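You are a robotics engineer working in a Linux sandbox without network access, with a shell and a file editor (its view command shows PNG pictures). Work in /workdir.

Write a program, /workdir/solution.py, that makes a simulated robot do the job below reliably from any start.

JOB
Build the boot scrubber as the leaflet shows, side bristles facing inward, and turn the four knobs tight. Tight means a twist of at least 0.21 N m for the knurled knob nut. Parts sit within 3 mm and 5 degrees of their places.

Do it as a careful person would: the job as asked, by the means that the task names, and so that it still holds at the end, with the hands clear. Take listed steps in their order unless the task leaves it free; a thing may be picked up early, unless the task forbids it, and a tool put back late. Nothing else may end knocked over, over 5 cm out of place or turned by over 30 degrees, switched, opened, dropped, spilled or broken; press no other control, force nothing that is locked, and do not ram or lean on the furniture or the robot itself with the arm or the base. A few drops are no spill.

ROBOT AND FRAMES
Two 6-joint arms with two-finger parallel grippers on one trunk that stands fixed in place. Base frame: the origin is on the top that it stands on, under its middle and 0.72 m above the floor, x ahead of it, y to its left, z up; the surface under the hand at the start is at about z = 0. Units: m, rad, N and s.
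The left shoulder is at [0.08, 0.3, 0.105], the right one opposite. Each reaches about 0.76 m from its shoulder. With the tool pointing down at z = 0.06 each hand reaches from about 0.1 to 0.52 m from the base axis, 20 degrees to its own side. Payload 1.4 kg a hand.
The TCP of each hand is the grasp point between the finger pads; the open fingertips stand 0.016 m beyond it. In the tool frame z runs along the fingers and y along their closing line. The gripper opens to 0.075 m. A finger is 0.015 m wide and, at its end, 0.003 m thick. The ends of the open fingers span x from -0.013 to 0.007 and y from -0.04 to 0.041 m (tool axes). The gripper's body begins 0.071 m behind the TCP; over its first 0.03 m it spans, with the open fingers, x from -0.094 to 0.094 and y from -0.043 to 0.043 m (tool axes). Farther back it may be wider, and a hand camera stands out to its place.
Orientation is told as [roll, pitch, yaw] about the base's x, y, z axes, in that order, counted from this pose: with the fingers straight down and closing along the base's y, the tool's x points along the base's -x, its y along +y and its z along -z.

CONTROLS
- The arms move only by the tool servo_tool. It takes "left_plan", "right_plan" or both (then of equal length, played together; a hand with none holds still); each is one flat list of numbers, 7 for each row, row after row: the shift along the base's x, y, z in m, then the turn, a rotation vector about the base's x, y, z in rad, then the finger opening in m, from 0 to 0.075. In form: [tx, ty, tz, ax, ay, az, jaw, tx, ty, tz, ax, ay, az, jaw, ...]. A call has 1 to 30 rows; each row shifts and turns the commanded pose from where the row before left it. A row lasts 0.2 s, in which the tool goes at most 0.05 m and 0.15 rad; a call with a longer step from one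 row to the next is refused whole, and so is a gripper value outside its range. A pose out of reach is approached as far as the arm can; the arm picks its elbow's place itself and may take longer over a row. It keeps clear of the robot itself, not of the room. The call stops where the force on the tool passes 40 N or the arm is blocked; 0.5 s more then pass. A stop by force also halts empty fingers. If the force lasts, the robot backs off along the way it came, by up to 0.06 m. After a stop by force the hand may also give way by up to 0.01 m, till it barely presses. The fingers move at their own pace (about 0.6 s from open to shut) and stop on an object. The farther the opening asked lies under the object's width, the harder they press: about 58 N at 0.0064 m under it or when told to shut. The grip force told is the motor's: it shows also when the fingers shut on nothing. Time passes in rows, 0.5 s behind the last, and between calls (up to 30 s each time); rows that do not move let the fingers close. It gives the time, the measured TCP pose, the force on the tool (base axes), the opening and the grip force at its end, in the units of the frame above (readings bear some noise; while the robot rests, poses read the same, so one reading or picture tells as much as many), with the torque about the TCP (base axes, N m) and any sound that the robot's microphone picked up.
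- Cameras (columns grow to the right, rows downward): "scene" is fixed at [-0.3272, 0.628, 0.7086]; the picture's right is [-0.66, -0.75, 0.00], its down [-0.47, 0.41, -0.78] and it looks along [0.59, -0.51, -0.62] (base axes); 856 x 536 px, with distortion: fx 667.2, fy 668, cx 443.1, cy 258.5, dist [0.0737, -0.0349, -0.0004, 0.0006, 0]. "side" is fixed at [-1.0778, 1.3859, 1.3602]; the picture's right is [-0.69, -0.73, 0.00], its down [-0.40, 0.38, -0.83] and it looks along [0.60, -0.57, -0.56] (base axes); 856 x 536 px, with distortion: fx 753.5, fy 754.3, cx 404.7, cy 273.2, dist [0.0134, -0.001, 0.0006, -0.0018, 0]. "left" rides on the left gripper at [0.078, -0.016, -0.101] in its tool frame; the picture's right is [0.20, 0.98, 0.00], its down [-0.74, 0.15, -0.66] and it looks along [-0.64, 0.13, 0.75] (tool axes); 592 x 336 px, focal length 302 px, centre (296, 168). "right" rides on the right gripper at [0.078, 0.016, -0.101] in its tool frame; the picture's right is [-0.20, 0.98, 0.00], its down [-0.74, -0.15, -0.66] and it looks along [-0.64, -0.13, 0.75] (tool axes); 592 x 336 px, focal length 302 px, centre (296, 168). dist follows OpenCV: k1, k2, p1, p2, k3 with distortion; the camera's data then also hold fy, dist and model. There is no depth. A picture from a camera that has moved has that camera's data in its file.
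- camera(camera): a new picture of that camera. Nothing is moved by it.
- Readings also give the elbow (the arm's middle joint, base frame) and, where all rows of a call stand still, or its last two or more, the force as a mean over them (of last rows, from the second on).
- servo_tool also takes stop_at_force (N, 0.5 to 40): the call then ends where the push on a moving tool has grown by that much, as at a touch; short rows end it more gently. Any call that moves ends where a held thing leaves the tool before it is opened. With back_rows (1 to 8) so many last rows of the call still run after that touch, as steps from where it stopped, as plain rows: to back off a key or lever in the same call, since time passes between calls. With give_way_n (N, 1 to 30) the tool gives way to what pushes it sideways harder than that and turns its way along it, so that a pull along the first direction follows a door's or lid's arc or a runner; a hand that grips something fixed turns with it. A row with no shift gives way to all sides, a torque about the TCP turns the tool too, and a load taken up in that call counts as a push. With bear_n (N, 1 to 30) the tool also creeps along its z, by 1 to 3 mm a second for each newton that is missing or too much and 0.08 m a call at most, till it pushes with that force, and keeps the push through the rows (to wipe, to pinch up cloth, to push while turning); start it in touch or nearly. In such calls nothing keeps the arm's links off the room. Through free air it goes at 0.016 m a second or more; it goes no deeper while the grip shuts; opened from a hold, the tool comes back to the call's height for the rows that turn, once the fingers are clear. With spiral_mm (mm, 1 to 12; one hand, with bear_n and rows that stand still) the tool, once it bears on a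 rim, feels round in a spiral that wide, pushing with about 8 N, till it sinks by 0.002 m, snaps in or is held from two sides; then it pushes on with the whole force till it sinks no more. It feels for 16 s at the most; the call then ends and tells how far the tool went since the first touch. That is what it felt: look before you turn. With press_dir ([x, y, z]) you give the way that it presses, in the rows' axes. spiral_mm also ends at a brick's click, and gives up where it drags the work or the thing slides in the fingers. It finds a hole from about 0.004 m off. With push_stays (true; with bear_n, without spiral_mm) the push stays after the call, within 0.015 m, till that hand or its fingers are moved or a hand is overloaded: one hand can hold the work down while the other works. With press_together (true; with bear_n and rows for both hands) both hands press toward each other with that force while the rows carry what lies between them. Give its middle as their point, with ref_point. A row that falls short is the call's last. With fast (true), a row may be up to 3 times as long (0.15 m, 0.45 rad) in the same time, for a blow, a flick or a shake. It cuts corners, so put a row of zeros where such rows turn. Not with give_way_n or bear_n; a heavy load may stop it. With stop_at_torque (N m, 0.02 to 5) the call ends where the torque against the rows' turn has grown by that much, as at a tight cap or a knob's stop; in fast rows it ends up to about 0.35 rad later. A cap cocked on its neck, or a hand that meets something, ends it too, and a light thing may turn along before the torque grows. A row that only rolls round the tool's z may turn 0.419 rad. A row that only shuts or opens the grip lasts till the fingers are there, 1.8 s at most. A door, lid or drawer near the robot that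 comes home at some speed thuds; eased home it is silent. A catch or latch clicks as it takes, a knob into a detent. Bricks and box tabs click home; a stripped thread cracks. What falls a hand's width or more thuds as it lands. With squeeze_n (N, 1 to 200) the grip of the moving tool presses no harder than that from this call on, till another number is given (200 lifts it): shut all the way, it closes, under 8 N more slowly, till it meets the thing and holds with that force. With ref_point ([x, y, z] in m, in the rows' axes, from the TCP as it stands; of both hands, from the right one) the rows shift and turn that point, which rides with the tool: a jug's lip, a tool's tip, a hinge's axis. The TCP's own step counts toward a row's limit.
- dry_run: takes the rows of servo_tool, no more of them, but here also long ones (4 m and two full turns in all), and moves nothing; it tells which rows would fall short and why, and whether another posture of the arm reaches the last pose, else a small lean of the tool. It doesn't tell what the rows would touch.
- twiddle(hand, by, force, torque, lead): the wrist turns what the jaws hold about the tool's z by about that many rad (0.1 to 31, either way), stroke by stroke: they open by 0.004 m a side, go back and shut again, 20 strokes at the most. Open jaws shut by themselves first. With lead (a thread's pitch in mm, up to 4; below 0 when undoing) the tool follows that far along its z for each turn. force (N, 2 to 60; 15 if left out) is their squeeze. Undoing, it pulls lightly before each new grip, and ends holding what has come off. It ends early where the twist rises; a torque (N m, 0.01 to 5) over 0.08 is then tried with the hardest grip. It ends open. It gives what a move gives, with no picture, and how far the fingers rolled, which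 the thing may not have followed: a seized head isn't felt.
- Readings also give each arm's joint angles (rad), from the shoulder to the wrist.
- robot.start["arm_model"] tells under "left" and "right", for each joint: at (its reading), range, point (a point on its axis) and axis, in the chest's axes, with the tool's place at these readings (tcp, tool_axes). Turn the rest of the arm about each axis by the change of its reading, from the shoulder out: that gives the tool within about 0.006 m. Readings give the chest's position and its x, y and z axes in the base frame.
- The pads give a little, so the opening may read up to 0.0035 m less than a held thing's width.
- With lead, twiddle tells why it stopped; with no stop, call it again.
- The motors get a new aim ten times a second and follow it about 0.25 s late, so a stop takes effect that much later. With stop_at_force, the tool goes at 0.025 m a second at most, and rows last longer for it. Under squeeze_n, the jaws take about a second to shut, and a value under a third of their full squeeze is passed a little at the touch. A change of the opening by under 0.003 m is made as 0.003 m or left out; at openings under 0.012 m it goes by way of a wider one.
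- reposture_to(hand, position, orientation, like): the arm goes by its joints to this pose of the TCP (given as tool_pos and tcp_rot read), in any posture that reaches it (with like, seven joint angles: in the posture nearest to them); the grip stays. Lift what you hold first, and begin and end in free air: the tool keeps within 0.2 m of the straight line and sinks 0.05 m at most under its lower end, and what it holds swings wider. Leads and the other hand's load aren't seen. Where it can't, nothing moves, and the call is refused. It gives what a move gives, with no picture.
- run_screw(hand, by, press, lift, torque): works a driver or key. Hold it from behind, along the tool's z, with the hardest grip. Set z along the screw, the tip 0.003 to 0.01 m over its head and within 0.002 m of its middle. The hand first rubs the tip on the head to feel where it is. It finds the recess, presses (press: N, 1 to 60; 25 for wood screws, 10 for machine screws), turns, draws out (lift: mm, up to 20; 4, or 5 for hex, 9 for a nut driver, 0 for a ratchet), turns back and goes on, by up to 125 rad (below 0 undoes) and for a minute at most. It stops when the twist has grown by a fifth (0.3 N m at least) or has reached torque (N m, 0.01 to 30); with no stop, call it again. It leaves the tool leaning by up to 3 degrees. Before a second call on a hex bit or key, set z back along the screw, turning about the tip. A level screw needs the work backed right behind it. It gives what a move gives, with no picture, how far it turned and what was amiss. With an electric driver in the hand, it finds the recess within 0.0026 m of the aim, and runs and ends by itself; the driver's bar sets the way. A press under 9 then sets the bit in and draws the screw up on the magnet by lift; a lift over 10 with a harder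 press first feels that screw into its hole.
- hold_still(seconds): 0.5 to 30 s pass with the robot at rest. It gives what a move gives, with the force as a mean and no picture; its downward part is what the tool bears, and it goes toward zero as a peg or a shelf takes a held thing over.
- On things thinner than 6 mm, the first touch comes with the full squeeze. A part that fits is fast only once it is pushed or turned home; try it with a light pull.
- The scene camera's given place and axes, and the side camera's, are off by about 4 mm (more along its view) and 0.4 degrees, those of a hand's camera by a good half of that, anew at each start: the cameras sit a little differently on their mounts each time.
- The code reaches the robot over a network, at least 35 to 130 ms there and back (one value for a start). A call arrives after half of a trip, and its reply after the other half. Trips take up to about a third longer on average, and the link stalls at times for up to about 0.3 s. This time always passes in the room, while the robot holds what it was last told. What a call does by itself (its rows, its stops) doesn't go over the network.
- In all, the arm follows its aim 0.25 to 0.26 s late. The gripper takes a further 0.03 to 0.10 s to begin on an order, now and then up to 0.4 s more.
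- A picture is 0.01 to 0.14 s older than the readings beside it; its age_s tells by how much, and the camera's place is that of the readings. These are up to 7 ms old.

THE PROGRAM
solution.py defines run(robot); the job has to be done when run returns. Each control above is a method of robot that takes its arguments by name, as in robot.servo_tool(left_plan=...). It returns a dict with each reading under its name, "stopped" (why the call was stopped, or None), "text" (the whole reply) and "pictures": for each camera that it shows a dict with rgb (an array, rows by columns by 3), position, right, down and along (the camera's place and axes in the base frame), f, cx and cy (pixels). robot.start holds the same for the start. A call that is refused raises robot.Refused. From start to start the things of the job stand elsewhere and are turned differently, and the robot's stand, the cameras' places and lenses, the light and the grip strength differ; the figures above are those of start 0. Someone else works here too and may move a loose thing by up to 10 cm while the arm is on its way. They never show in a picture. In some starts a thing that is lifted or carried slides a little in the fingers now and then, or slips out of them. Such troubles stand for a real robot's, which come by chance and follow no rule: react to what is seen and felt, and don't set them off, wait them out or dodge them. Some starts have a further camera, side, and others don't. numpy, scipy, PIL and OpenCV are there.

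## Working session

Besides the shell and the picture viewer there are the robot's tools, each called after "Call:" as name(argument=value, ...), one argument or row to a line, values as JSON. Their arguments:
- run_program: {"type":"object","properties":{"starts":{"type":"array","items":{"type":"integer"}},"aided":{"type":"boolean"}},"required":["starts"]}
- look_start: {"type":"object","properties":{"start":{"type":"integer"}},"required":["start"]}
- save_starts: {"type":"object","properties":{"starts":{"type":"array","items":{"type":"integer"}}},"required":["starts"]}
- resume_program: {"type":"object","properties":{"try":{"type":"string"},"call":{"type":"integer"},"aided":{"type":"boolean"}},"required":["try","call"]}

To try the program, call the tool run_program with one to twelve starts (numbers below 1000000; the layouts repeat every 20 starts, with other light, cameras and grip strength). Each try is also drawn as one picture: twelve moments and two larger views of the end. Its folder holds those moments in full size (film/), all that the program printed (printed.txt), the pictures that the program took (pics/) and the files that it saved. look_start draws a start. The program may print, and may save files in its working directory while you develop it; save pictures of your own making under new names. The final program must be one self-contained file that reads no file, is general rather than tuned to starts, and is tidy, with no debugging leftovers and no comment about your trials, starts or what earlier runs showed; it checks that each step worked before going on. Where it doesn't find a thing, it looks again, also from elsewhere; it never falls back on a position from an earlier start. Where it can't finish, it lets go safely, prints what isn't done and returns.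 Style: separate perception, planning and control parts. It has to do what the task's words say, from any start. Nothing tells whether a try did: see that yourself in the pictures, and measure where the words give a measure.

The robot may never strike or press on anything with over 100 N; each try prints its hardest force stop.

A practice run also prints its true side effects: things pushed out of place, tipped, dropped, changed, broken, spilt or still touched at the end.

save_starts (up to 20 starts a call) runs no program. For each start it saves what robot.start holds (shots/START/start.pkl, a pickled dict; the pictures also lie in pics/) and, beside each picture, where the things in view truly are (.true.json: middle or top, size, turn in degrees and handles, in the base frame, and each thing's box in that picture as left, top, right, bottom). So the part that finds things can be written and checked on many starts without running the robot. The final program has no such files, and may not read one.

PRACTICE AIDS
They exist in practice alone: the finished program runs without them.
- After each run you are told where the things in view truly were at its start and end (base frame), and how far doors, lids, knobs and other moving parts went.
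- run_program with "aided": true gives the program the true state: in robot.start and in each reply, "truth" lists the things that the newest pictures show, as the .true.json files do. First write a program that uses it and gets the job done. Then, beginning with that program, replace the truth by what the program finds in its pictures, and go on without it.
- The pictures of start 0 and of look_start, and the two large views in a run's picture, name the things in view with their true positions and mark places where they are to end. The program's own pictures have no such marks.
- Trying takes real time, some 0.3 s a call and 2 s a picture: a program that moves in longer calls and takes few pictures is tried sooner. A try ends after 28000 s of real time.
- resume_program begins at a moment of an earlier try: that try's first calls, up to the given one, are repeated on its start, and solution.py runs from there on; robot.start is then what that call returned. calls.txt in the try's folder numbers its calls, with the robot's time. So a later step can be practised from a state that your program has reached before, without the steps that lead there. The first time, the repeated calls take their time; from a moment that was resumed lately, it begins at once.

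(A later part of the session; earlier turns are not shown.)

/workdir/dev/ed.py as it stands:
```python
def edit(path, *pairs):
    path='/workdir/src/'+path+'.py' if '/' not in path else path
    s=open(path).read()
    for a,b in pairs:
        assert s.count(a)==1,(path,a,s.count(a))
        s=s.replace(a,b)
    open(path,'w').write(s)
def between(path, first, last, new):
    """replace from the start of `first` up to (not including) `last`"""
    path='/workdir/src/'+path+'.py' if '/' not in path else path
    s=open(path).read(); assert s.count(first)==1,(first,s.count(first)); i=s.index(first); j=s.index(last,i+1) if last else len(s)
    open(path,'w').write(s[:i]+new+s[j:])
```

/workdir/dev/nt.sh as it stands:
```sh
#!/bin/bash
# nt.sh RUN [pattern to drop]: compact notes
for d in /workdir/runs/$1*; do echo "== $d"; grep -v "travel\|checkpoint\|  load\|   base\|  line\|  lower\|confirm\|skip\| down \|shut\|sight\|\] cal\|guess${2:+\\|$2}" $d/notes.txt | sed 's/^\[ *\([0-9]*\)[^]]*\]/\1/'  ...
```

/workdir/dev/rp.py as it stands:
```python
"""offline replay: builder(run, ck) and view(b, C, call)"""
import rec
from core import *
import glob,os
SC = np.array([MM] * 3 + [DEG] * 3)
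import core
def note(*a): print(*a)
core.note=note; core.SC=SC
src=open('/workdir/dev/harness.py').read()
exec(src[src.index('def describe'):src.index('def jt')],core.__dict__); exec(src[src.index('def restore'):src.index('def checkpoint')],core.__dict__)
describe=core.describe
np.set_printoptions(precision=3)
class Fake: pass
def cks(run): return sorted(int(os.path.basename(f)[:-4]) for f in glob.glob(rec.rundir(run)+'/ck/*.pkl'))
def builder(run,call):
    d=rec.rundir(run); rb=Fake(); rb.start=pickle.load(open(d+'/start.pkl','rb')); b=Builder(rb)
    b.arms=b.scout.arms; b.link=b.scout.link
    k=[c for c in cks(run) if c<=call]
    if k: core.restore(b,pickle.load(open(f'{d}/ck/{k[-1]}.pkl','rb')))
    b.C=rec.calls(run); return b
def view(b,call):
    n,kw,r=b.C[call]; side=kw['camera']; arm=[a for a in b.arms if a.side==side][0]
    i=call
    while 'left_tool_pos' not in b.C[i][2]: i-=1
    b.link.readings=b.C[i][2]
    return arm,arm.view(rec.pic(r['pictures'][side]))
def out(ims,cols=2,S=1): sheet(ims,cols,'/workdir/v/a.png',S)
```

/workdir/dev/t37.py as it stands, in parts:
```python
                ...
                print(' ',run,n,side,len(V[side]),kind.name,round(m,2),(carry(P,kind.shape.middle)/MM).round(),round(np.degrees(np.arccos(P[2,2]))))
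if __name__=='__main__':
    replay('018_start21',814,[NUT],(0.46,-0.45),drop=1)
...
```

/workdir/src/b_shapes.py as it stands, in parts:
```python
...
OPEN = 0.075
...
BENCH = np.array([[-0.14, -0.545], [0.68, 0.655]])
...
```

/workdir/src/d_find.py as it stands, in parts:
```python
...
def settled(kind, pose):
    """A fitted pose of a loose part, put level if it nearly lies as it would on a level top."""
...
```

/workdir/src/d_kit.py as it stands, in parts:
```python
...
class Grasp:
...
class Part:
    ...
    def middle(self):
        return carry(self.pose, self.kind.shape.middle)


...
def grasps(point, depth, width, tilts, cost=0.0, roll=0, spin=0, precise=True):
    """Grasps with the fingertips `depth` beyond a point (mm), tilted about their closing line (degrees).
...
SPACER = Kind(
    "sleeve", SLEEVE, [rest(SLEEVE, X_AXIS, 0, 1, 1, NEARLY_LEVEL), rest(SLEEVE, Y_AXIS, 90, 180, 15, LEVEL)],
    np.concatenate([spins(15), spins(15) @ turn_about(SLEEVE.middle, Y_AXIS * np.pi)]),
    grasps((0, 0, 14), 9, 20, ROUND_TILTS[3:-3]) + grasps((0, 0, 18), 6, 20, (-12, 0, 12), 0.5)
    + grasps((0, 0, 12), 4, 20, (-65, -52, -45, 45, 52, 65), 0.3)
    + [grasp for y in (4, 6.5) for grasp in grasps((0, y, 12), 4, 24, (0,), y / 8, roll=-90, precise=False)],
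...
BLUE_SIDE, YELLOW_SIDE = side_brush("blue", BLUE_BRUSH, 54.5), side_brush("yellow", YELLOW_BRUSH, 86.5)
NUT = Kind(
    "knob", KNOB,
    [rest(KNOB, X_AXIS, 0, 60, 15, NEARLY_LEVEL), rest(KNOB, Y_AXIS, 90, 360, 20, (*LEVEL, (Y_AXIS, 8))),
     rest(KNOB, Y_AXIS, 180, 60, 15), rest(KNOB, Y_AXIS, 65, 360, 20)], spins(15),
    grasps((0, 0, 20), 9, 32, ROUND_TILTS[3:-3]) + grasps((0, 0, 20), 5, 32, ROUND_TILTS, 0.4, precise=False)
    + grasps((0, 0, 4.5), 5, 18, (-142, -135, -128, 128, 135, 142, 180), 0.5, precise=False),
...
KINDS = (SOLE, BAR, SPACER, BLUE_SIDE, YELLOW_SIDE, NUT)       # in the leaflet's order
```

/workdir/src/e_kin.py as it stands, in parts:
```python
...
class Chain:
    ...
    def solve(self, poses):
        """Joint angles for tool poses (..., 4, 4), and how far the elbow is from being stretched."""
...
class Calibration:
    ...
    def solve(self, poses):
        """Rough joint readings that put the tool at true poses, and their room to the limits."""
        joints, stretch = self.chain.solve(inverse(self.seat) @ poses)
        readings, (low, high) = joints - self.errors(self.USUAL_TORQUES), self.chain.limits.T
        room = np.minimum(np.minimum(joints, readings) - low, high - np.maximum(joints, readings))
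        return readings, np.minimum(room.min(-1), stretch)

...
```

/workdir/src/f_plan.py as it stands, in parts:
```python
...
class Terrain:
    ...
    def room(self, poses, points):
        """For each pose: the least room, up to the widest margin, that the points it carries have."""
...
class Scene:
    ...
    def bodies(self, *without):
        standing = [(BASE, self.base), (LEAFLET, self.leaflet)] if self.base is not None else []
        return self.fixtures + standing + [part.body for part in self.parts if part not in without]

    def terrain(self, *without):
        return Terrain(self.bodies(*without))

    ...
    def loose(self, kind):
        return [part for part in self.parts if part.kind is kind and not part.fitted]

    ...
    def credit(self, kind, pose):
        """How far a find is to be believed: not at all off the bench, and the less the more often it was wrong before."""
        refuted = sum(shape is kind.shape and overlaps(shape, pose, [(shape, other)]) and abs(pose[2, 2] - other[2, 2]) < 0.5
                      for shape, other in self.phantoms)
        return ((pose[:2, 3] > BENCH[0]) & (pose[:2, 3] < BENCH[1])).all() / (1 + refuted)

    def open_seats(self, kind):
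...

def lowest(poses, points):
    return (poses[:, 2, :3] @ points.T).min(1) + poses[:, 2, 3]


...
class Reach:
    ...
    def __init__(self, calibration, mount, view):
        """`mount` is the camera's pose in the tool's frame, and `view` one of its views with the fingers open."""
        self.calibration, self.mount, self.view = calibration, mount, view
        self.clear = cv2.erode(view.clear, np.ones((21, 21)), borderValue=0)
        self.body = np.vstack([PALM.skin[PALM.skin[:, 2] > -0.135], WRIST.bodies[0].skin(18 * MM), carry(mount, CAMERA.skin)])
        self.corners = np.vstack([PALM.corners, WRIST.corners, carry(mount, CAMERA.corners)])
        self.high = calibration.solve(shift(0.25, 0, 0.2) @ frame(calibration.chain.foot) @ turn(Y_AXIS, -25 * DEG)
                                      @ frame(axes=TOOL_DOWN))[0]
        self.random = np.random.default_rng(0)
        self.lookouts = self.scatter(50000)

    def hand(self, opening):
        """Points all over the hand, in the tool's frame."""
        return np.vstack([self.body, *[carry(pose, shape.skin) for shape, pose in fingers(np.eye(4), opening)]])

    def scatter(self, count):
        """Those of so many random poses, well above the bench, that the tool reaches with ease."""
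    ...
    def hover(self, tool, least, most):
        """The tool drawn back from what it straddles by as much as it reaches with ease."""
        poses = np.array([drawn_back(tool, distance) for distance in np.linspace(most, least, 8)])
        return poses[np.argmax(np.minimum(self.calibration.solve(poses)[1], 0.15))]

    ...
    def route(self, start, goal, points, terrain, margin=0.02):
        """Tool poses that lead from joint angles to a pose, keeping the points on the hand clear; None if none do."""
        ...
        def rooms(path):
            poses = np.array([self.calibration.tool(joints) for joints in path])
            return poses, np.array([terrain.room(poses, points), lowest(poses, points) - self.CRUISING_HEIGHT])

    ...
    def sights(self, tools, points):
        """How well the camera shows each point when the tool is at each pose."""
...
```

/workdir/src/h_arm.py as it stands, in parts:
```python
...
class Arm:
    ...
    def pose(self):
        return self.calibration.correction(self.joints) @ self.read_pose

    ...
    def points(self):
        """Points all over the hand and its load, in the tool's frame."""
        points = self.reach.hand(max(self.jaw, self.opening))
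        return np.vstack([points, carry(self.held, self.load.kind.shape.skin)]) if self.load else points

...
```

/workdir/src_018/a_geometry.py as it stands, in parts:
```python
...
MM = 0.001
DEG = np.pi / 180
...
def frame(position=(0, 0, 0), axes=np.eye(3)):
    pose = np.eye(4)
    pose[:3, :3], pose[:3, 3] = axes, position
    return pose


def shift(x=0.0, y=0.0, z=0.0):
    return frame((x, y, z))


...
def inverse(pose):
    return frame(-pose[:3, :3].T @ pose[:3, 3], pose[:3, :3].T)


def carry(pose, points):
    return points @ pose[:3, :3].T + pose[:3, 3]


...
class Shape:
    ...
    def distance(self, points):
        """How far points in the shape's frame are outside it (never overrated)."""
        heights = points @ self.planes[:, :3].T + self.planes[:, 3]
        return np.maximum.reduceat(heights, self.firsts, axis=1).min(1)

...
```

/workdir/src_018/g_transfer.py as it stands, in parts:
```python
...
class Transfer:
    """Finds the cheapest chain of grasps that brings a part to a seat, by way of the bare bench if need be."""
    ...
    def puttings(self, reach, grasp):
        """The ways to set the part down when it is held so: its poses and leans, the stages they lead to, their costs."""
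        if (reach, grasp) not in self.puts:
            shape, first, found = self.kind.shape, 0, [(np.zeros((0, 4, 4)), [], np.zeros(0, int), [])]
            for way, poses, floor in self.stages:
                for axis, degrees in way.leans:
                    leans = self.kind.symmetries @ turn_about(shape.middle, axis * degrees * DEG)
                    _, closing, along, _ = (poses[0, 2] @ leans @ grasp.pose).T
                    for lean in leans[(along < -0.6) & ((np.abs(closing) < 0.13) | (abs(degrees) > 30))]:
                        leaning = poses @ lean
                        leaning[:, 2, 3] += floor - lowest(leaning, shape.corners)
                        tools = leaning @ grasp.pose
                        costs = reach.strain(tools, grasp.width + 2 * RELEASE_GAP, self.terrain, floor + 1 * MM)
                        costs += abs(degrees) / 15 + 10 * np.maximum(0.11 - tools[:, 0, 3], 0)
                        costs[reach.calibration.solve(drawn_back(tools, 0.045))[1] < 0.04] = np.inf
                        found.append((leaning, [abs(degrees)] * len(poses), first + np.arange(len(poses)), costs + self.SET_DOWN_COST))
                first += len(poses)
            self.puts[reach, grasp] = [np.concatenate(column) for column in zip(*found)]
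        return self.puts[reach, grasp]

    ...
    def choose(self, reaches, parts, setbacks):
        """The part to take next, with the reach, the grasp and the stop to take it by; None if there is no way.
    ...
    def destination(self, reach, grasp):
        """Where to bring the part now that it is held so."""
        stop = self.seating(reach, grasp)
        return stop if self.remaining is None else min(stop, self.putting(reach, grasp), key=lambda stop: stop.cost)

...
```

View /workdir/start0/pics/000_side.png

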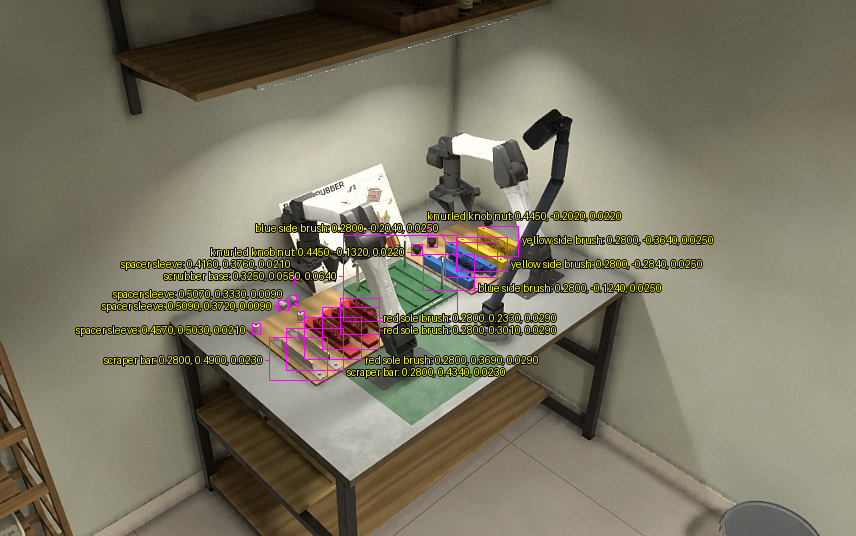

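```bash
cd /workdir/dev; cat > t40.py <<'EOF'
from rp import *
import time
b=builder('018_start24',700)
sc=b.scout
for arm in b.arms:
    r=arm.reach
    foot=arm.calibration.chain.foot
    L=r.lookouts
    bear=np.arctan2(L[:,1,3]-foot[1],L[:,0,3]-foot[0])
    print(arm.side,foot,len(L),np.histogram(bear,np.arange(-3,3.1,0.5))[0],arm.calibration.chain.limits.round(2).tolist())
    t=time.time(); room=sc.scene.terrain().room(L,r.hand(OPEN)); print(time.time()-t,(room>=0.03).mean())
    S=r.sights(L[room>=0.03],sc.grid).max(0)
    xs=np.unique(sc.grid[:,0]); ys=np.unique(sc.grid[:,1])
    M=S.reshape(len(ys),len(xs))
    for j in range(len(xs)-1,-1,-2): print('%5.2f'%xs[j],''.join(str(min(9,int(v*10))) for v in M[::-1,j]))
print(len(sc.grid))
EOF
cat core.py | head -20; python t40.py
```

```text
import glob,sys
sys.path.insert(0,'/workdir/dev')
for f in sorted(glob.glob('/workdir/src/[a-y]_*.py')): exec(compile(open(f).read(),f,'exec'))
from vw import sheet,bgr,load
import pickle,time
np.set_printoptions(linewidth=200,suppress=True,precision=3)
def camT(P): return frame(P['position'],Rotation.from_matrix(np.array([P['right'],P['down'],P['along']]).T).as_matrix())
def toolT(r,h): return frame(r[h+'_tool_pos'],Rotation.from_euler('xyz',r[h+'_tcp_rot']).as_matrix()@TOOL_DOWN)
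def overlay(view,items,S=2,bodies=(),gamma=1,crop=None,txt=None):
    im=np.clip(255*(view.image[:,:,::-1]/255)**gamma,0,255).astype(np.uint8); im=cv2.resize(im,None,fx=S,fy=S,interpolation=cv2.INTER_CUBIC)
    for k,(shape,pose) in enumerate(items):
        ln=outline(view,shape,pose,list(bodies)+[b for j,b in enumerate(items) if j!=k])
        if not len(ln.points): continue
        off,cl=find_edges(view,ln,1)
        for p,o,c in zip(ln.pixels,off,cl): cv2.circle(im,tuple(np.round(((p+.5)*S-.5)*16).astype(int)),14,(0,255,0) if (abs(o)<1 and c>.3) else (255,0,255),-1,cv2.LINE_AA,4)
    if crop is not None: im=im[int(crop[1]*S):int(crop[3]*S),int(crop[0]*S):int(crop[2]*S)].copy()
    if txt is not None: cv2.putText(im,str(txt),(3,im.shape[0]-6),0,0.6,(0,255,255),2)
    return im
def wire(im,view,shape,pose,S=1,col=(0,255,255)):
    for so in shape.solids:
left [0.06  0.3   0.064] 5134 [  0   0   0 748 914 910 843 958 761   0   0   0] [[-2.58, 3.02], [-1.54, 2.06], [0.03, 3.05], [-1.54, 1.54], [0.03, 3.11], [-2.06, 2.06]]
0.3336024284362793 0.5899883132060771
 0.64 6789887776556554443344443232221111000000000000
 0.59 7799999998889976665666654544332221100000000000
 0.54 8999999999999999978777777765544422211000000000
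 0.49 9999999999999999988888889888666443322110000000
 0.44 9999999999999999999999999997775554432211100000
 0.39 9999999999999999999999999988876666643322100000
 0.34 9999999999999999999999999988998876655422111000
 0.29 9999999999999999999999999999999998776432221100
 0.24 9999999999999999999999999999999999876544322110
 0.19 9999999999999999999999999999999999987765321100
 0.14 9999999999999999999999999999999989886543321100
 0.09 9999999999995999999999999999998878765443221000
 0.04 9999999999844456789999998989877776554322110000
-0.01 7898999885322125667779877777775554433221100000
-0.06 5566675552110001025544555664333221221110000000
-0.11 3333443322000000000002333211221110000000000000
right [ 0.06  -0.3    0.064] 5136 [  0   0   0 746 909 907 852 961 761   0   0   0] [[-2.58, 3.02], [-1.54, 2.06], [0.03, 3.05], [-1.54, 1.54], [0.03, 3.11], [-2.06, 2.06]]
0.6391737461090088 0.35552959501557635
 0.64 0000000000000111223334442444458889987777776665
 0.59 0000000000000112123356666666679999999898987776
 0.54 0000000000001123345577777788889999999999989987
 0.49 0000000000011223457788887888999999999999999999
 0.44 0000000000112234577888889999999999999999999999
 0.39 0000000011223455667899998899999999999999999999
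 0.34 0000000112234456788999999999999999999999999999
 0.29 0000000012334577788999999999999999999999999999
 0.24 0000000112235566788999999999999999999999999999
 0.19 0000000122345678889999999999999999999999999998
 0.14 0000000112345658999999999999999999999999999999
 0.09 0000000011234556789999999999999999999876987653
 0.04 0000000001122344566777789999999999822454333432
-0.01 0000000000111221244466777786677824311001111101
-0.06 0000000000001111122222366555444000210000000000
-0.11 0000000000000000000111122233222000000000000000
1426
```

```bash
cd /workdir; diff -r src_018 src | grep -c '^[<>]'; grep -n "NOISE\|early\|spare" src/j_build.py src/f_plan.py | head -20; grep -n "def scatter" -A 12 src/f_plan.py; cat src/d_find.py
```

```text
103
src/j_build.py:88:        early = (arm.pose - tool)[2, 3]
src/j_build.py:89:        if early > 1.5 * MM:
src/j_build.py:90:            tool = shift(z=early) @ tool
src/j_build.py:92:        note('set down', round(early / MM, 1), arm.reading('wrist_force'))  #DBG
src/j_build.py:234:    NOISE = 0.15            # N m by which a single reading may be off
src/j_build.py:262:            if max(before, lacking) <= 0 or lacking < -self.NOISE:
src/f_plan.py:45:            spare = np.minimum(z[near] - self.maps[:, cells[near]], self.MARGINS[:, None]).max(0)
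src/f_plan.py:46:            np.minimum.at(rooms, first + near[0], spare)
src/f_plan.py:113:    """Tool poses moved as nearly upward as the plane of the pads allows."""
src/f_plan.py:158:        spare = lowest(tools, self.corners) - floor - 6 * MM
src/f_plan.py:159:        able = np.flatnonzero((lowest(tools, tips) > floor) & (spare > 0))
src/f_plan.py:167:        costs[able] += 3 * np.exp(-spare[able] / (6 * MM))
src/f_plan.py:176:        """The tool raised till the points on the hand are clear of everything, or as nearly as it reaches."""
140:    def scatter(self, count):
141-        """Those of so many random poses, well above the bench, that the tool reaches with ease."""
142-        bearing, radius, height, yaw, lean, towards = self.random.uniform(
143-            (-1.4, 0.12, 0.09, -np.pi, 0, -np.pi), (1.4, 0.52, 0.3, np.pi, 1.0, np.pi), (count, 6)).T
144-        poses = np.tile(np.eye(4), (count, 1, 1))
145-        leaning = Rotation.from_rotvec(lean[:, None] * np.c_[np.cos(towards), np.sin(towards), 0 * lean])
146-        poses[:, :3, :3] = (leaning * Rotation.from_rotvec(yaw[:, None] * UP)).as_matrix() @ TOOL_DOWN
147-        poses[:, :2, 3] = self.calibration.chain.foot[:2] + radius[:, None] * np.c_[np.cos(bearing), np.sin(bearing)]
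148-        poses[:, 2, 3] = height
149-        return poses[(self.calibration.solve(poses)[1] > 0.25) & (lowest(poses, self.corners) > 0.1)]
150-
151-    def effort(self, start, ends):
152-        """About how many rows it takes from one set of joint angles to others."""
# =============================================================================
# Perception: searching pictures for things
# =============================================================================

LIKELY, SURE = 0.13, 0.3        # merits of a find


def snap(view, shape, pose, bodies, reach, count):
    """Poses up to `reach` pixels off the given one in the picture that match its edges best."""
    line = outline(view, shape, pose, bodies)
    if len(line.points) < 10:
        return []
    edges = edge_field(view.image, 1.5) * view.clear
    steps = np.arange(-reach, reach + 1, 3)
    shifts = np.stack(np.meshgrid(steps, steps), -1).reshape(-1, 1, 2)
    rolls, scores = [rotation(UP * angle) for angle in np.arange(-8, 9, 2) * DEG], []
    for roll in rolls:
        pixels = (line.pixels - view.centre) @ roll[:2, :2].T + view.centre + shifts
        wanted = line.weights * (line.normals @ roll[:2, :2].T @ [1, 1j]) ** 2
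        scores.append(sample(edges.real, pixels) @ wanted.real + sample(edges.imag, pixels) @ wanted.imag)
    best, poses = np.max(scores, 0), []
    for _ in range(count):
        index = best.argmax()
        right, down = shifts[index, 0] / view.focal * 0.9
        motion = rotation([-down, right, 0]) @ rolls[np.argmax(scores, 0)[index]]
        poses.append(view.pose @ frame(axes=motion) @ inverse(view.pose) @ pose)
        best[np.abs(shifts - shifts[index]).max((1, 2)) < 13] = -np.inf
    return poses


class Assembly:
    """The scrubber's base with the side brushes that are on it, to be fitted to a view as one."""

    PLAY = spread((0.8, 0.8, 0.5), (0.6, 0.2, 0.3))    # of a brush on its studs

    def __init__(self, base, parts):
        self.base = base
        brushes = [part for part in parts if part.fitted and part.kind.shape.vivid and len(part.kind.holes)]
        self.pieces = [(brush.kind.shape, inverse(base) @ brush.pose, self.PLAY, [part.body for part in parts if part is not brush])
                       for brush in sorted(brushes, key=lambda brush: -brush.middle[2])]
        self.pieces.append((BASE, np.eye(4), 0, [part.body for part in parts]))

    def fit(self, view, doubt, start=None):
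        """The base's pose, of which `doubt` is the covariance beforehand. Each piece that shows narrows it for the next."""
        pose, found, wanted = self.base, 0, 0
        for shape, place, play, bodies in self.pieces:
            change = adjoint(inverse(place))
            prior = change @ doubt @ change.T + play
            first, widths = (pose, NARROW) if start is None else (start, WIDE)
            fit = fit_shape(shape, first @ place, prior, [view], bodies, widths, pose @ place)
            found, wanted = found + fit.found, wanted + fit.wanted
            if fit.support > 0.65 and fit.amount > 15 or shape is BASE:
                gain = doubt @ change.T @ np.linalg.inv(prior)
                pose, start = pose @ from_twist(gain @ to_twist(inverse(pose @ place) @ fit.pose)), None
                doubt = doubt - gain @ (prior - np.linalg.inv(fit.information + np.linalg.inv(prior))) @ gain.T
        return Fit(pose, fit.information, found, wanted)

    def search(self, view, doubt, reach):
        """The best fit that lies within `reach` pixels of where the base is expected."""
        starts = [pose @ inverse(place) for shape, place, _, bodies in self.pieces
                  for pose in snap(view, shape, self.base @ place, bodies, reach, 3 if shape is BASE else 1)]
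        return max((self.fit(view, doubt, start) for start in [self.base, *starts]), key=lambda fit: fit.support)


class Chart:
    """Views laid over each other as if seen from above, to look for a shape at every place and heading."""

    CELL = 2 * MM
    STOREY = 4 * MM

    def __init__(self, views, area):
        self.views = views
        self.size = [fft.next_fast_len(int(extent / self.CELL)) for extent in area[1] - area[0]]
        self.grid = area[0] + self.CELL * np.stack(np.meshgrid(*map(np.arange, self.size), indexing="ij"), -1)
        self.layers, self.spectra = {}, {}

    def layer(self, storey):
        """The edges and the colours (HSV) at one height."""
        if storey not in self.layers:
            points = np.dstack([self.grid, np.full(self.size, storey * self.STOREY)])
            edges, colours, total = 0, 0, 1e-3
            for view in self.views:
                pixels, rays = view.project(points), view.eye - points
                distance = np.linalg.norm(rays, axis=-1)
                weight = (sample(view.clear, pixels) * (rays[..., 2] / distance ** 2) ** 2).astype(np.float32)
                image = sample(view.image, pixels)
                edges = edges + weight * edge_field(image, 0.8)
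                colours, total = colours + weight[..., None] * image, total + weight
            self.layers[storey] = edges / total, cv2.cvtColor(colours / total[..., None], cv2.COLOR_RGB2HSV)
        return self.layers[storey]

    def spectrum(self, storey, colour):
        if (storey, colour) not in self.spectra:
            edges, colours = self.layer(storey)
            self.spectra[storey, colour] = fft.fft2(colour(colours) if colour else edges)
        return self.spectra[storey, colour]

    def match(self, points, values, colour=None):
        """For a stencil of values at points: how well it fits the edges, or a colour, when shifted to each place."""
        storeys = np.round(points[:, 2] / self.STOREY).astype(int)
        cells = np.round(points[:, :2] / self.CELL).astype(int) % self.size
        total = 0
        for storey in np.unique(storeys):
            stencil = np.zeros(self.size, np.complex64)
            np.add.at(stencil, tuple(cells[storeys == storey].T), values[storeys == storey])
            total = total + self.spectrum(storey, colour) * fft.fft2(stencil).conj()
        return fft.ifft2(total).real / np.abs(values).sum()

    def scores(self, shape, rest, headings):
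        """At each place the best score of the shape, lying as at `rest` but turned, and the heading that has it."""
        sky = carry(inverse(rest), 10 * UP)
        sharp = (shape.faces * shape.flanks).sum(1) < 0.8
        upward = np.maximum(shape.faces @ rest[2, :3], shape.flanks @ rest[2, :3]) > 0.1
        outer = (shape.faces @ rest[2, :3] > 0) != (shape.flanks @ rest[2, :3] > 0)
        seen = ((sharp & upward) | outer) & ~shape.hides(sky, shape.points)
        rim, along = carry(rest, shape.points[seen]), shape.steps[seen] @ rest[:3, :3].T
        across = along[:, 0] - 1j * along[:, 1]
        across = across ** 2 / (np.abs(across) + 1e-9)
        top = carry(rest, shape.skin[~shape.hides(sky, shape.skin)])
        top[:, 2] = np.median(top[:, 2])
        best, which = np.full(self.size, -np.inf), np.zeros(self.size)
        for angle in headings:
            spin = turn(UP, angle)
            score = self.match(carry(spin, rim), across * np.exp(-2j * angle))
            score *= self.match(carry(spin, top), np.ones(len(top)), shape.colour)
            which[score > best] = angle
            best = np.maximum(best, score)
        return best, which

    def peaks(self, shape, rest, headings, count):
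        """The best places, as (score, pose)."""
        if shape.colour(self.layer(5)[1]).sum() < 20:
            return []
        best, which = self.scores(shape, rest, headings)
        cells = np.argwhere(best >= cv2.dilate(best, np.ones((9, 9), np.uint8)))
        cells = sorted(map(tuple, cells), key=lambda cell: -best[cell])[:count]
        return [(best[cell], level(*self.grid[cell], 0, which[cell]) @ rest) for cell in cells]


def settled(kind, pose):
    """A fitted pose of a loose part, put level if it nearly lies as it would on a level top."""
    middle = carry(pose, kind.shape.middle)
    if kind.phases and abs(pose[2, 2]) < 0.9:
        pose = pose @ turn(UP, np.arctan2(-pose[2, 1], -pose[2, 0]))
    ups = np.array([(pose @ symmetry)[:3, :3] @ way.pose[2, :3] for symmetry in kind.symmetries for way in kind.rests])
    levelled = turn_about(middle, np.cross(ups[ups[:, 2].argmax()], UP)) @ pose
    change = np.linalg.norm(carry(levelled, kind.shape.corners) - carry(pose, kind.shape.corners), axis=1).max()
    return levelled if change < 3 * MM else pose


def spot(kind, chart, bodies, count, floors):
    """Parts of a kind that stand clear of the bodies and of each other, as (merit, pose), the most convincing first."""
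    shape, trials, finds = kind.shape, [], []
    for way in kind.rests:
        if not kind.phases and sum(merit > SURE for merit, _ in finds) >= count:
            break
        candidates = [peak for floor in floors for peak in chart.peaks(shape, shift(z=floor) @ way.pose, way.headings, 4 * count + 8)]
        tried = []
        for score, pose in sorted(candidates, key=lambda pair: -pair[0]):
            if score < 0.8 * LIKELY or len(tried) >= 2 * count + 4:
                break
            if not overlaps(shape, pose, bodies) and sum(overlaps(shape, pose, [body]) for body in tried) < 2:
                tried.append((shape, pose))
                fit = fit_shape(shape, pose, spread(4, 6), chart.views, bodies, widths=(4, 3, 2, 1.5, 1.3))
                unhidden = fit.wanted.sum() / sum([outline(view, shape, fit.pose).weights.sum() for view in chart.views], 5)
                if carry(fit.pose, shape.corners)[:, 2].min() > -6 * MM and not overlaps(shape, fit.pose, bodies):
                    trials.append((min(fit.support, 1.3 * fit.weakest) * min(2 * unhidden, 1), score, fit.pose))
        finds = []
        for quality, _, pose in sorted(trials, key=lambda trial: -trial[0]):
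            if not overlaps(shape, pose, [(shape, other) for _, other in finds]):
                score = max(score for _, score, other in trials if overlaps(shape, pose, [(shape, other)]))
                finds.append((quality * score, pose))
    return sorted((find for find in finds if find[0] > LIKELY), key=lambda find: -find[0])


def locate(kind, pose, prior, views, bodies, tries=8):
    """The best fit of a part near a pose. It is tried from further starts till it is convincing."""
    starts = np.random.default_rng(0).multivariate_normal(np.zeros(6), 2 * prior, tries) * (np.arange(tries) > 0)[:, None]
    fits = []
    for start in starts:
        for phase in kind.phases or [0]:
            spin = turn(UP, phase)
            doubt = adjoint(spin).T @ prior @ adjoint(spin) + spread(0, (0, 0, 20 * (len(kind.phases) > 1)))
            fits.append(fit_shape(kind.shape, pose @ from_twist(start) @ spin, doubt, views, bodies, WIDE, pose @ spin))
        best = max(fits, key=lambda fit: fit.support * fit.amount)
        if best.support > 0.7:
            break
    if kind.phases:
        best.pose = frame(best.pose[:3, 3], rotation(np.cross(pose[:3, 2], best.pose[:3, 2])) @ pose[:3, :3])
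    return best
```

```bash
cd /workdir/dev; cat > e41.py <<'EOF'
from ed import *
edit('f_plan',
('''(-1.4, 0.12, 0.09, -np.pi, 0, -np.pi), (1.4, 0.52, 0.3, np.pi, 1.0, np.pi)''','''(-2.6, 0.12, 0.09, -np.pi, 0, -np.pi), (2.6, 0.52, 0.3, np.pi, 1.0, np.pi)'''),
('''        return poses[(self.calibration.solve(poses)[1] > 0.25) & (lowest(poses, self.corners) > 0.1)]
''','''        poses = poses[on_bench(poses)]
        return poses[(self.calibration.solve(poses)[1] > 0.25) & (lowest(poses, self.corners) > 0.1)]
'''),
('''self.scatter(50000)''','''self.scatter(90000)'''),
('''        return ((pose[:2, 3] > BENCH[0]) & (pose[:2, 3] < BENCH[1])).all() / (1 + refuted)
''','''        return on_bench(pose) / (1 + refuted)
'''),
('''def lowest(poses, points):''','''def on_bench(poses):
    return ((poses[..., :2, 3] > BENCH[0]) & (poses[..., :2, 3] < BENCH[1])).all(-1)


def lowest(poses, points):'''),
)
EOF
python e41.py; python t40.py; W=150 bash nt.sh 018_start24 | grep -n -E "PICK|TO |SETBACK|find|FAIL" | tail -32
```

```text
left [0.06  0.3   0.064] 7186 [ 30 432 897 900 875 907 823 852 646 523 285  16] [[-2.58, 3.02], [-1.54, 2.06], [0.03, 3.05], [-1.54, 1.54], [0.03, 3.11], [-2.06, 2.06]]
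0.3319849967956543 0.4750904536598942
 0.64 5566775666676554434333222222222220000000000000
 0.59 7788999999899965565544444444444311000000000000
 0.54 9999999999999998897766666655555522111100000000
 0.49 9999999999999999998898888876666433322100000000
 0.44 9999999999999999999999999887777554442111000000
 0.39 9999999999999999999999999989987666432221110000
 0.34 9999999999999999999999999999998775654432210000
 0.29 9999999999999999999999999999999999866532111000
 0.24 9999999999999999999999999999999999976644321100
 0.19 9999999999999999999999999999999999988655432110
 0.14 9999999999999999999999999999999999998755432200
 0.09 9999999999999789999999999999999999976545432211
 0.04 9999999999998599999999999999999999787554332100
-0.01 9999999999987699999999999999999999966543311000
-0.06 9999999999997899999999999999999988765433221000
-0.11 9999999999966789999999988765555555544433211000
right [ 0.06  -0.3    0.064] 6156 [ 12 196 205 262 579 904 825 888 938 883 438  26] [[-2.58, 3.02], [-1.54, 2.06], [0.03, 3.05], [-1.54, 1.54], [0.03, 3.11], [-2.06, 2.06]]
0.3810439109802246 0.30165692007797273
 0.64 0000000000000000011223344444567688867777888764
 0.59 0000000000000111122334556666788999999999999977
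 0.54 0000000000001122234445677788899999999999999996
 0.49 0000000000111234456677777899999999999999999999
 0.44 0000000000112334678889999999999999999999999999
 0.39 0000000001113356677999999999999999999999999999
 0.34 0000000111223456689999999999999999999999999999
 0.29 0000011122345567888999999999999999999999999999
 0.24 0000012232456788999999999999999999999999999999
 0.19 0000001245678889999999999999999999999999999999
 0.14 0000011233688899999999999999999999999999999956
 0.09 0000011234567999999999999999999999899999965433
 0.04 0000011234457889999999999999999999876487654121
-0.01 0000001122556678999999999789999999998300123210
-0.06 0000000001122334557888876799999999998653211000
-0.11 0000000000011122233443345689999999998743100000
1426
43:189 TO True [245.3 57.1 36. ] 1.1
47:207 PICK left scraper bar [196.3 525.3 26.2] yaw 162 tilt 9 grasp 12 cost 2.7 0.7
48:215 TO True [415.3 56.5 46. ] 2.1
51:236 PICK left sleeve [344.7 510. 23.9] yaw 1 tilt 0 grasp 6 cost 0.8 0.1
52:244 TO True [245.6 157.1 40. ] 0.9
55:258 PICK left sleeve [443.6 468.7 24.2] yaw -0 tilt 0 grasp 6 cost 1.1 0.3
56:266 TO True [245. -42.9 40. ] 0.9
60:287 PICK left sleeve [493.8 299.7 21.4] yaw -1 tilt 0 grasp 1 cost 1.4 0.6
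61:295 TO True [415.6 156.5 40. ] 0.8
68:316 PICK left sleeve [517.4 475. 12.3] yaw 1 tilt 90 grasp 18 cost 6.9 0.9
69:324 TO False [115.4 161.1 10.1] 6.0
70:333 PICK right sleeve [121.9 151.7 10.6] yaw 112 tilt 90 grasp 14 cost 3.0 1.1
71:341 TO True [415. -43.5 60. ] 2.0
76:358 PICK right blue side brush [ 284.3 -205.2 27.2] yaw -0 tilt 0 grasp 18 cost 0.8 0.6
77:366 TO True [330. -43.2 54.5] 0.2
83:386 PICK left blue side brush [ 286.8 -125.4 24.8] yaw 179 tilt 1 grasp 39 cost 0.7 0.6
84:394 TO True [330.6 156.8 54.5] 0.2
88:410 PICK right yellow side brush [ 283.7 -286.7 26.3] yaw 180 tilt 0 grasp 37 cost 3.8 0.0
89:418 TO False [ 50.4 -137.9 0. ] 3.7
90:427 PICK right yellow side brush [ 44.1 -125.8 17.3] yaw 23 tilt 0 grasp 17 cost 0.4 0.1
91:429 SETBACK not where it was seen: yellow side brush
92:478 PICK right yellow side brush [ 215.3 -475.1 18.4] yaw -176 tilt 0 grasp 45 cost 5.7 2.3
93:486 TO False [ 298.6 -201. 9. ] 3.4
94:494 PICK right yellow side brush [ 288.4 -203.3 25.3] yaw 112 tilt 0 grasp 18 cost 0.4 0.2
95:502 TO True [330. -43.2 86.5] 0.2
99:582 find yellow side brush 0.17 0.37 yellow side brush [344.4 -10.8 52.3] yaw -0 tilt 91
100:582 SETBACK no way was found to take a yellow side brush to its seat
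101:632 find yellow side brush 0.36 0.99 yellow side brush [374. -23. 42.] yaw -0 tilt 0
102:632 SETBACK no way was found to take a yellow side brush to its seat
103:713 find yellow side brush 0.36 0.99 yellow side brush [376.1 -16.5 42. ] yaw -0 tilt 0
104:713 SETBACK no way was found to take a yellow side brush to its seat
105:801 FAILURE no further yellow side brush was found
```

```bash
cd /workdir/dev; cat > e42.py <<'EOF'
from ed import *
edit('f_plan',
('''        poses = poses[on_bench(poses)]
''','''        poses = poses[on_bench(poses) & (self.forearm_room(poses) > 0.03)]
'''),
('''    def effort(self, start, ends):''','''    def forearm_room(self, tools):
        """How far the forearm stays from the mast, which leans back between the arms."""
        chain = self.calibration.chain
        x, y, _, _ = (tools @ np.r_[chain.wrist, 1]).T
        return np.maximum(x - 0.03, y * np.sign(chain.foot[1]) - 0.07)

    def effort(self, start, ends):'''),
('''(lowest(tools, tips) > floor) & (spare > 0))''','''(lowest(tools, tips) > floor) & (spare > 0) & (self.forearm_room(tools) > 0))'''),
('''np.array([terrain.room(poses, points), lowest(poses, points) - self.CRUISING_HEIGHT])''',
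 '''np.array([terrain.room(poses, points), lowest(poses, points) - self.CRUISING_HEIGHT, self.forearm_room(poses)])'''),
)
EOF
python e42.py; cat > t41.py <<'EOF'
from rp import *
import time,sys
from collections import Counter
core.note=lambda *a:None
run=sys.argv[1]; n=int(sys.argv[2]); kind=KINDS[int(sys.argv[3])]
b=builder(run,n); sc=b.scene
part=min(sc.loose(kind),key=lambda p:p.middle[0]); P0=part.pose.copy()
if len(sys.argv)>4: P0=frame(np.r_[float(sys.argv[4]),float(sys.argv[5]),part.middle[2]]-part.middle)@P0
part.pose=P0; print(describe(part),[len(a.reach.lookouts) for a in b.arms])
for d in (0,0.05,0.095):
  for a in range(0,360,45) if d else [0]:
    part.pose=shift(d*np.cos(a*DEG),d*np.sin(a*DEG))@P0
    pts=carry(part.pose,kind.shape.skin)
    if any((s.distance(carry(inverse(T),pts))<0).any() for s,T in sc.bodies(part)): print(d,a,'collides'); continue
    t=time.time(); tr=Transfer(kind,sc,sc.terrain(part)); ch=tr.choose([x.reach for x in b.arms],[part],Counter())
    if ch:
        arm=[x for x in b.arms if x.reach is ch[1]][0]; hov=arm.reach.hover(ch[3].tool,.04,.07); arm.jaw=min(ch[2].width+.012,OPEN)
        path=arm.reach.route(arm.reach.high,hov,arm.points(),sc.terrain())
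    print(d,a,part.middle.round(3),'cost %.1f'%tr.cost,ch and (arm.side,round(ch[3].cost,1),path and len(path)),'%.0fs'%(time.time()-t),flush=True)
EOF
python t41.py 018_start24 427 4
```

```text
yellow side brush [  44.118 -125.801   17.334] yaw 23 tilt 0 [6476, 5427]
0 0 [ 0.044 -0.126  0.017] cost 0.5 ('right', np.float64(0.2), 29) 0s
0.05 0 [ 0.094 -0.126  0.017] cost 0.5 ('right', np.float64(0.2), 23) 0s
0.05 45 [ 0.079 -0.09   0.017] cost 1.0 ('left', np.float64(0.6), 21) 0s
0.05 90 [ 0.044 -0.076  0.017] cost 3.4 ('left', np.float64(2.6), 19) 0s
0.05 135 [ 0.009 -0.09   0.017] cost 2.4 ('right', np.float64(1.9), 35) 0s
0.05 180 [-0.006 -0.126  0.017] cost 0.7 ('right', np.float64(0.2), 32) 2s
0.05 225 [ 0.009 -0.161  0.017] cost 0.7 ('left', np.float64(0.5), 21) 0s
0.05 270 collides
0.05 315 collides
0.095 0 [ 0.139 -0.126  0.017] cost 0.5 ('right', np.float64(0.2), 20) 0s
0.095 45 collides
0.095 90 collides
0.095 135 collides
0.095 180 [-0.051 -0.126  0.017] cost 0.9 ('right', np.float64(0.4), None) 2s
0.095 225 collides
0.095 270 collides
0.095 315 collides
```

```bash
cd /workdir; for r in runs/017_* runs/018_* ; do n=$(basename $r); echo "== $n"; W=130 bash dev/nt.sh $n | grep -E "PICK|TO False|SETBACK" | grep -B1 -E "TO False|not where|has moved" | grep -v '^--' | head -14 | cut -c1-110; done
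```

```text
== 017_start1
435 PICK right yellow side brush [ 291.9 -280. 27.2] yaw 180 tilt 0 grasp 36 cost 3.8 0.0
443 TO False [ 50.4 -137.9 0. ] 3.8
476 PICK right yellow side brush [ 329. -443.8 23. ] yaw 147 tilt 5 grasp 39 cost 4.3 0.3
484 TO False [106. -0. 0.] 4.0
== 017_start2
135 PICK left red sole brush [277.5 368.7 30.3] yaw -0 tilt 1 grasp 2 cost 0.8 0.1
139 SETBACK not where it was seen: red sole brush
437 PICK right yellow side brush [ 275.2 -285.3 24.4] yaw -180 tilt 0 grasp 36 cost 3.9 0.0
445 TO False [ 50.4 -137.9 0. ] 3.8
== 017_start5
== 017_start9
== 018_start20
320 PICK left sleeve [501.8 369.1 15.6] yaw 1 tilt 90 grasp 13 cost 4.8 2.4
324 SETBACK not where it was seen: sleeve
333 PICK left sleeve [503.9 369.9 9.9] yaw 2 tilt 90 grasp 18 cost 5.8 0.9
341 TO False [120. -12.1 10.1] 4.8
392 PICK left sleeve [499.7 329.2 12.2] yaw -6 tilt 90 grasp 19 cost 9.1 3.8
400 TO False [120. -12.1 10.1] 5.3
549 PICK right yellow side brush [ 269.5 -287.3 26.1] yaw -180 tilt 0 grasp 36 cost 3.8 0.0
557 TO False [ 50.4 -137.9 0. ] 3.8
876 PICK right knob [ 464.3 -465.3 13.5] yaw -1 tilt 0 grasp 4 cost 4.1 0.4
884 TO False [120. 0. 0.] 3.7
== 018_start21
381 PICK right yellow side brush [ 292.7 -281.2 26.9] yaw 180 tilt 0 grasp 36 cost 3.9 0.0
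389 TO False [ 50.4 -137.9 0. ] 3.8
422 PICK right yellow side brush [ 329.6 -445.6 23.3] yaw 147 tilt 5 grasp 39 cost 4.3 0.3
430 TO False [106. -0. 0.] 4.1
804 PICK right knob [ 457.2 -456.6 19.5] yaw 44 tilt 0 grasp 4 cost 4.1 0.3
806 SETBACK not where it was seen: knob
835 PICK right knob [ 467.8 -458.4 15.5] yaw -138 tilt 180 grasp 29 cost 9.3 1.1
843 TO False [120. -12.3 21.6] 8.3
863 PICK left knob [117.4 -0.6 10.2] yaw 1 tilt 0 grasp 6 cost 1.0 0.3
865 SETBACK not where it was seen: knob
947 PICK left knob [126.8 -10.3 25. ] yaw 0 tilt 0 grasp 6 cost 1.3 0.1
949 SETBACK not where it was seen: knob
997 PICK left knob [105. -16.6 39.7] yaw 9 tilt 0 grasp 7 cost 1.3 0.3
1000 SETBACK not where it was seen: knob
== 018_start22
396 PICK right yellow side brush [ 275.2 -286.3 22.9] yaw 180 tilt 0 grasp 36 cost 3.9 0.0
404 TO False [ 50.4 -137.9 0. ] 3.8
723 PICK right knob [ 419.1 -119.9 20.8] yaw 13 tilt 0 grasp 7 cost 4.2 0.4
725 SETBACK not where it was seen: knob
735 PICK right knob [ 419.2 -119.2 22.6] yaw 13 tilt 0 grasp 1 cost 4.2 0.4
743 TO False [120. -80. 0.] 3.8
== 018_start23
412 PICK right yellow side brush [ 280.2 -283.8 25. ] yaw 180 tilt 0 grasp 37 cost 3.8 0.0
420 TO False [ 45. -139. 0.] 3.7
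728 PICK right knob [ 453.1 -102.3 19.2] yaw -1 tilt 0 grasp 8 cost 5.0 1.2
736 TO False [120. 0. 0.] 3.8
== 018_start24
316 PICK left sleeve [517.4 475. 12.3] yaw 1 tilt 90 grasp 18 cost 6.9 0.9
324 TO False [115.4 161.1 10.1] 6.0
410 PICK right yellow side brush [ 283.7 -286.7 26.3] yaw 180 tilt 0 grasp 37 cost 3.8 0.0
418 TO False [ 50.4 -137.9 0. ] 3.7
427 PICK right yellow side brush [ 44.1 -125.8 17.3] yaw 23 tilt 0 grasp 17 cost 0.4 0.1
429 SETBACK not where it was seen: yellow side brush
478 PICK right yellow side brush [ 215.3 -475.1 18.4] yaw -176 tilt 0 grasp 45 cost 5.7 2.3
486 TO False [ 298.6 -201. 9. ] 3.4
== 018_start25
75 PICK left red sole brush [272. 233.7 31.1] yaw 0 tilt 0 grasp 2 cost 0.2 0.2
79 SETBACK not where it was seen: red sole brush
365 PICK right blue side brush [ 253.5 -197. 26.3] yaw 175 tilt 0 grasp 38 cost 3.9 0.2
373 TO False [106. -0. 0.] 3.7
428 PICK right yellow side brush [ 276. -282.5 26.5] yaw 180 tilt 0 grasp 37 cost 3.7 0.0
436 TO False [ 45. -139. 0.] 3.6
== 018_start26
351 PICK right yellow side brush [ 277.6 -282.7 25.8] yaw -180 tilt 0 grasp 36 cost 3.7 0.0
359 TO False [ 50.4 -137.9 0. ] 3.7
369 PICK left yellow side brush [ 44.4 -126.6 16.2] yaw 23 tilt 0 grasp 38 cost 0.4 0.2
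373 SETBACK not where it was seen: yellow side brush
422 PICK right yellow side brush [ 246. -430.6 21.9] yaw 174 tilt 10 grasp 36 cost 4.5 1.1
430 TO False [ 293. -201.7 9. ] 3.4
== 018_start28
286 PICK left sleeve [477.2 311.7 22.9] yaw -1 tilt 0 grasp 2 cost 1.6 0.8
290 SETBACK not where it was seen: sleeve
324 PICK left sleeve [513.3 510. 10.7] yaw 14 tilt 90 grasp 19 cost 8.6 2.6
332 TO False [120. -12.1 10.1] 6.0
452 PICK right yellow side brush [ 271.8 -287.6 26.3] yaw 180 tilt 1 grasp 36 cost 3.9 0.1
460 TO False [ 50.4 -137.9 0. ] 3.8
502 PICK right knob [ 416.6 -429.6 14. ] yaw -4 tilt 0 grasp 5 cost 0.2 0.1
504 SETBACK not where it was seen: knob
== 018_start30
405 PICK right yellow side brush [ 274. -284.4 25.7] yaw -180 tilt 0 grasp 36 cost 3.8 0.0
413 TO False [ 50.4 -137.9 0. ] 3.8
733 PICK right knob [ 435. -115.4 22.2] yaw 19 tilt 0 grasp 7 cost 4.1 0.6
741 TO False [120. 0. 0.] 3.5
== 018_start32
== 018_start35
123 PICK left red sole brush [275. 293.1 30.3] yaw 1 tilt 7 grasp 10 cost 1.1 0.3
125 SETBACK not where it was seen: red sole brush
189 PICK right scraper bar [319.7 -80.1 15.7] yaw 1 tilt 112 grasp 21 cost 16.2 5.4
191 SETBACK not where it was seen: scraper bar
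== 018_start36
95 PICK left red sole brush [329.3 367.1 30.9] yaw -1 tilt 0 grasp 3 cost 0.5 0.1
97 SETBACK not where it was seen: red sole brush
456 PICK right yellow side brush [ 326.6 -287.1 25.4] yaw 180 tilt 0 grasp 38 cost 3.7 0.0
464 TO False [ 45. -139. 0.] 3.7
799 PICK right knob [ 484.1 -108.2 21.6] yaw 37 tilt 0 grasp 8 cost 4.7 0.7
807 TO False [120. 0. 0.] 4.0
```

```bash
cd /workdir/dev; python - <<'EOF'
from ed import *
edit('g_transfer',('''10 * np.maximum(0.11 - tools[:, 0, 3], 0)''','''25 * np.maximum(0.11 - tools[:, 0, 3], 0)'''))
EOF
cat > t42.py <<'EOF'
from rp import *
import time,sys
from collections import Counter
core.note=lambda *a:None
def chain(run,n,kind,only=None):
    b=builder(run,n); sc=b.scene
    parts=sc.loose(kind) if only is None else [min(sc.loose(kind),key=lambda p:np.linalg.norm(p.middle[:2]-only))]
    for hop in range(4):
        t=time.time(); tr=Transfer(kind,sc,sc.terrain()); ch=tr.choose([x.reach for x in b.arms],parts,Counter())
        if not ch: print(run,n,'NONE'); return
        part,reach,grasp,stop=ch; arm=[x for x in b.arms if x.reach is reach][0]
        tr.terrain=sc.terrain(part); d=tr.destination(reach,Grasp(grasp.pose,grasp.width,precise=grasp.precise))
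        print(run,n,describe(part),arm.side,'grasp',kind.grasps.index(grasp),'cost %.1f %.1f'%(tr.cost,stop.cost),'->',d.seat is not None,d.pose is not None and (carry(d.pose,kind.shape.middle)/MM).round(),'%.1f'%d.cost,'%.0fs'%(time.time()-t),flush=True)
        if d.seat is not None or d.pose is None: return
        part.pose=settled(kind,d.pose); parts=[part]
        if d.topples: print('topples'); return
if __name__=='__main__':
    for run,n in (('018_start24',410),('018_start23',412),('018_start36',456),('018_start21',422),('018_start20',549)): chain(run,n,YELLOW_SIDE)
    chain('018_start25',365,BLUE_SIDE)
    chain('018_start21',835,NUT)
    chain('018_start20',333,SPACER); chain('018_start20',392,SPACER); chain('018_start28',324,SPACER); chain('018_start24',316,SPACER)
    chain('018_start20',876,NUT); chain('018_start23',728,NUT)
EOF
python t42.py
```

```text
018_start24 410 yellow side brush [ 283.726 -286.656   26.316] yaw 180 tilt 0 right grasp 37 cost 4.0 0.0 -> False [ 288. -124.   25.] 3.9 1s
018_start24 410 yellow side brush [ 287.913 -124.114   25.   ] yaw 180 tilt 0 left grasp 39 cost 0.7 0.5 -> True [331. 143. 102.] 0.2 0s
018_start23 412 yellow side brush [ 280.199 -283.821   24.963] yaw 180 tilt 0 right grasp 37 cost 4.2 0.0 -> False [  45. -125.   16.] 4.2 1s
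018_start23 412 yellow side brush [  45. -125.   16.] yaw 0 tilt 0 left grasp 38 cost 0.4 0.2 -> True [325. 145. 102.] 0.2 0s
018_start36 456 yellow side brush [ 326.642 -287.078   25.425] yaw 180 tilt 0 right grasp 38 cost 4.1 0.0 -> False [  45. -125.   16.] 4.1 1s
018_start36 456 yellow side brush [  45. -125.   16.] yaw 0 tilt 0 left grasp 38 cost 0.4 0.2 -> True [373. 141. 102.] 0.2 0s
018_start21 422 yellow side brush [ 329.601 -445.63    23.278] yaw 147 tilt 5 right grasp 39 cost 4.3 0.3 -> False [120.   0.  16.] 4.0 1s
018_start21 422 yellow side brush [120.   0.  16.] yaw -90 tilt 0 left grasp 19 cost 1.0 0.3 -> True [337. -24. 102.] 0.6 0s
018_start20 549 yellow side brush [ 269.456 -287.267   26.051] yaw -180 tilt 0 right grasp 36 cost 4.3 0.0 -> False [  45. -125.   16.] 4.3 1s
018_start20 549 yellow side brush [  45. -125.   16.] yaw 23 tilt 0 left grasp 31 cost 0.5 0.3 -> True [316. 142. 102.] 0.2 0s
018_start25 365 blue side brush [ 253.526 -197.031   26.319] yaw 175 tilt 0 right grasp 38 cost 4.1 0.2 -> False [120.   0.  16.] 3.8 1s
018_start25 365 blue side brush [120.   0.  16.] yaw -90 tilt 0 left grasp 18 cost 0.8 0.3 -> True [319. -25.  70.] 0.5 0sTraceback (most recent call last):
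  File "/workdir/dev/t42.py", line 20, in <module>
    chain('018_start21',835,NUT)
    ~~~~~^^^^^^^^^^^^^^^^^^^^^^^
  File "/workdir/dev/t42.py", line 9, in chain
    t=time.time(); tr=Transfer(kind,sc,sc.terrain()); ch=tr.choose([x.reach for x in b.arms],parts,Counter())
                                                         ~~~~~~~~~^^^^^^^^^^^^^^^^^^^^^^^^^^^^^^^^^^^^^^^^^^^
  File "/workdir/src/g_transfer.py", line 157, in choose
    pick, self.cost = best(seatings)
                      ~~~~^^^^^^^^^^
  File "/workdir/src/g_transfer.py", line 155, in best
    return picks[np.argmin(costs)], min(costs)
                 ~~~~~~~~~^^^^^^^
    return _wrapfunc(a, 'argmin', axis=axis, out=out, **kwds)
    return _wrapit(obj, method, *args, **kwds)
    result = getattr(arr, method)(*args, **kwds)
ValueError: attempt to get argmin of an empty sequence
```

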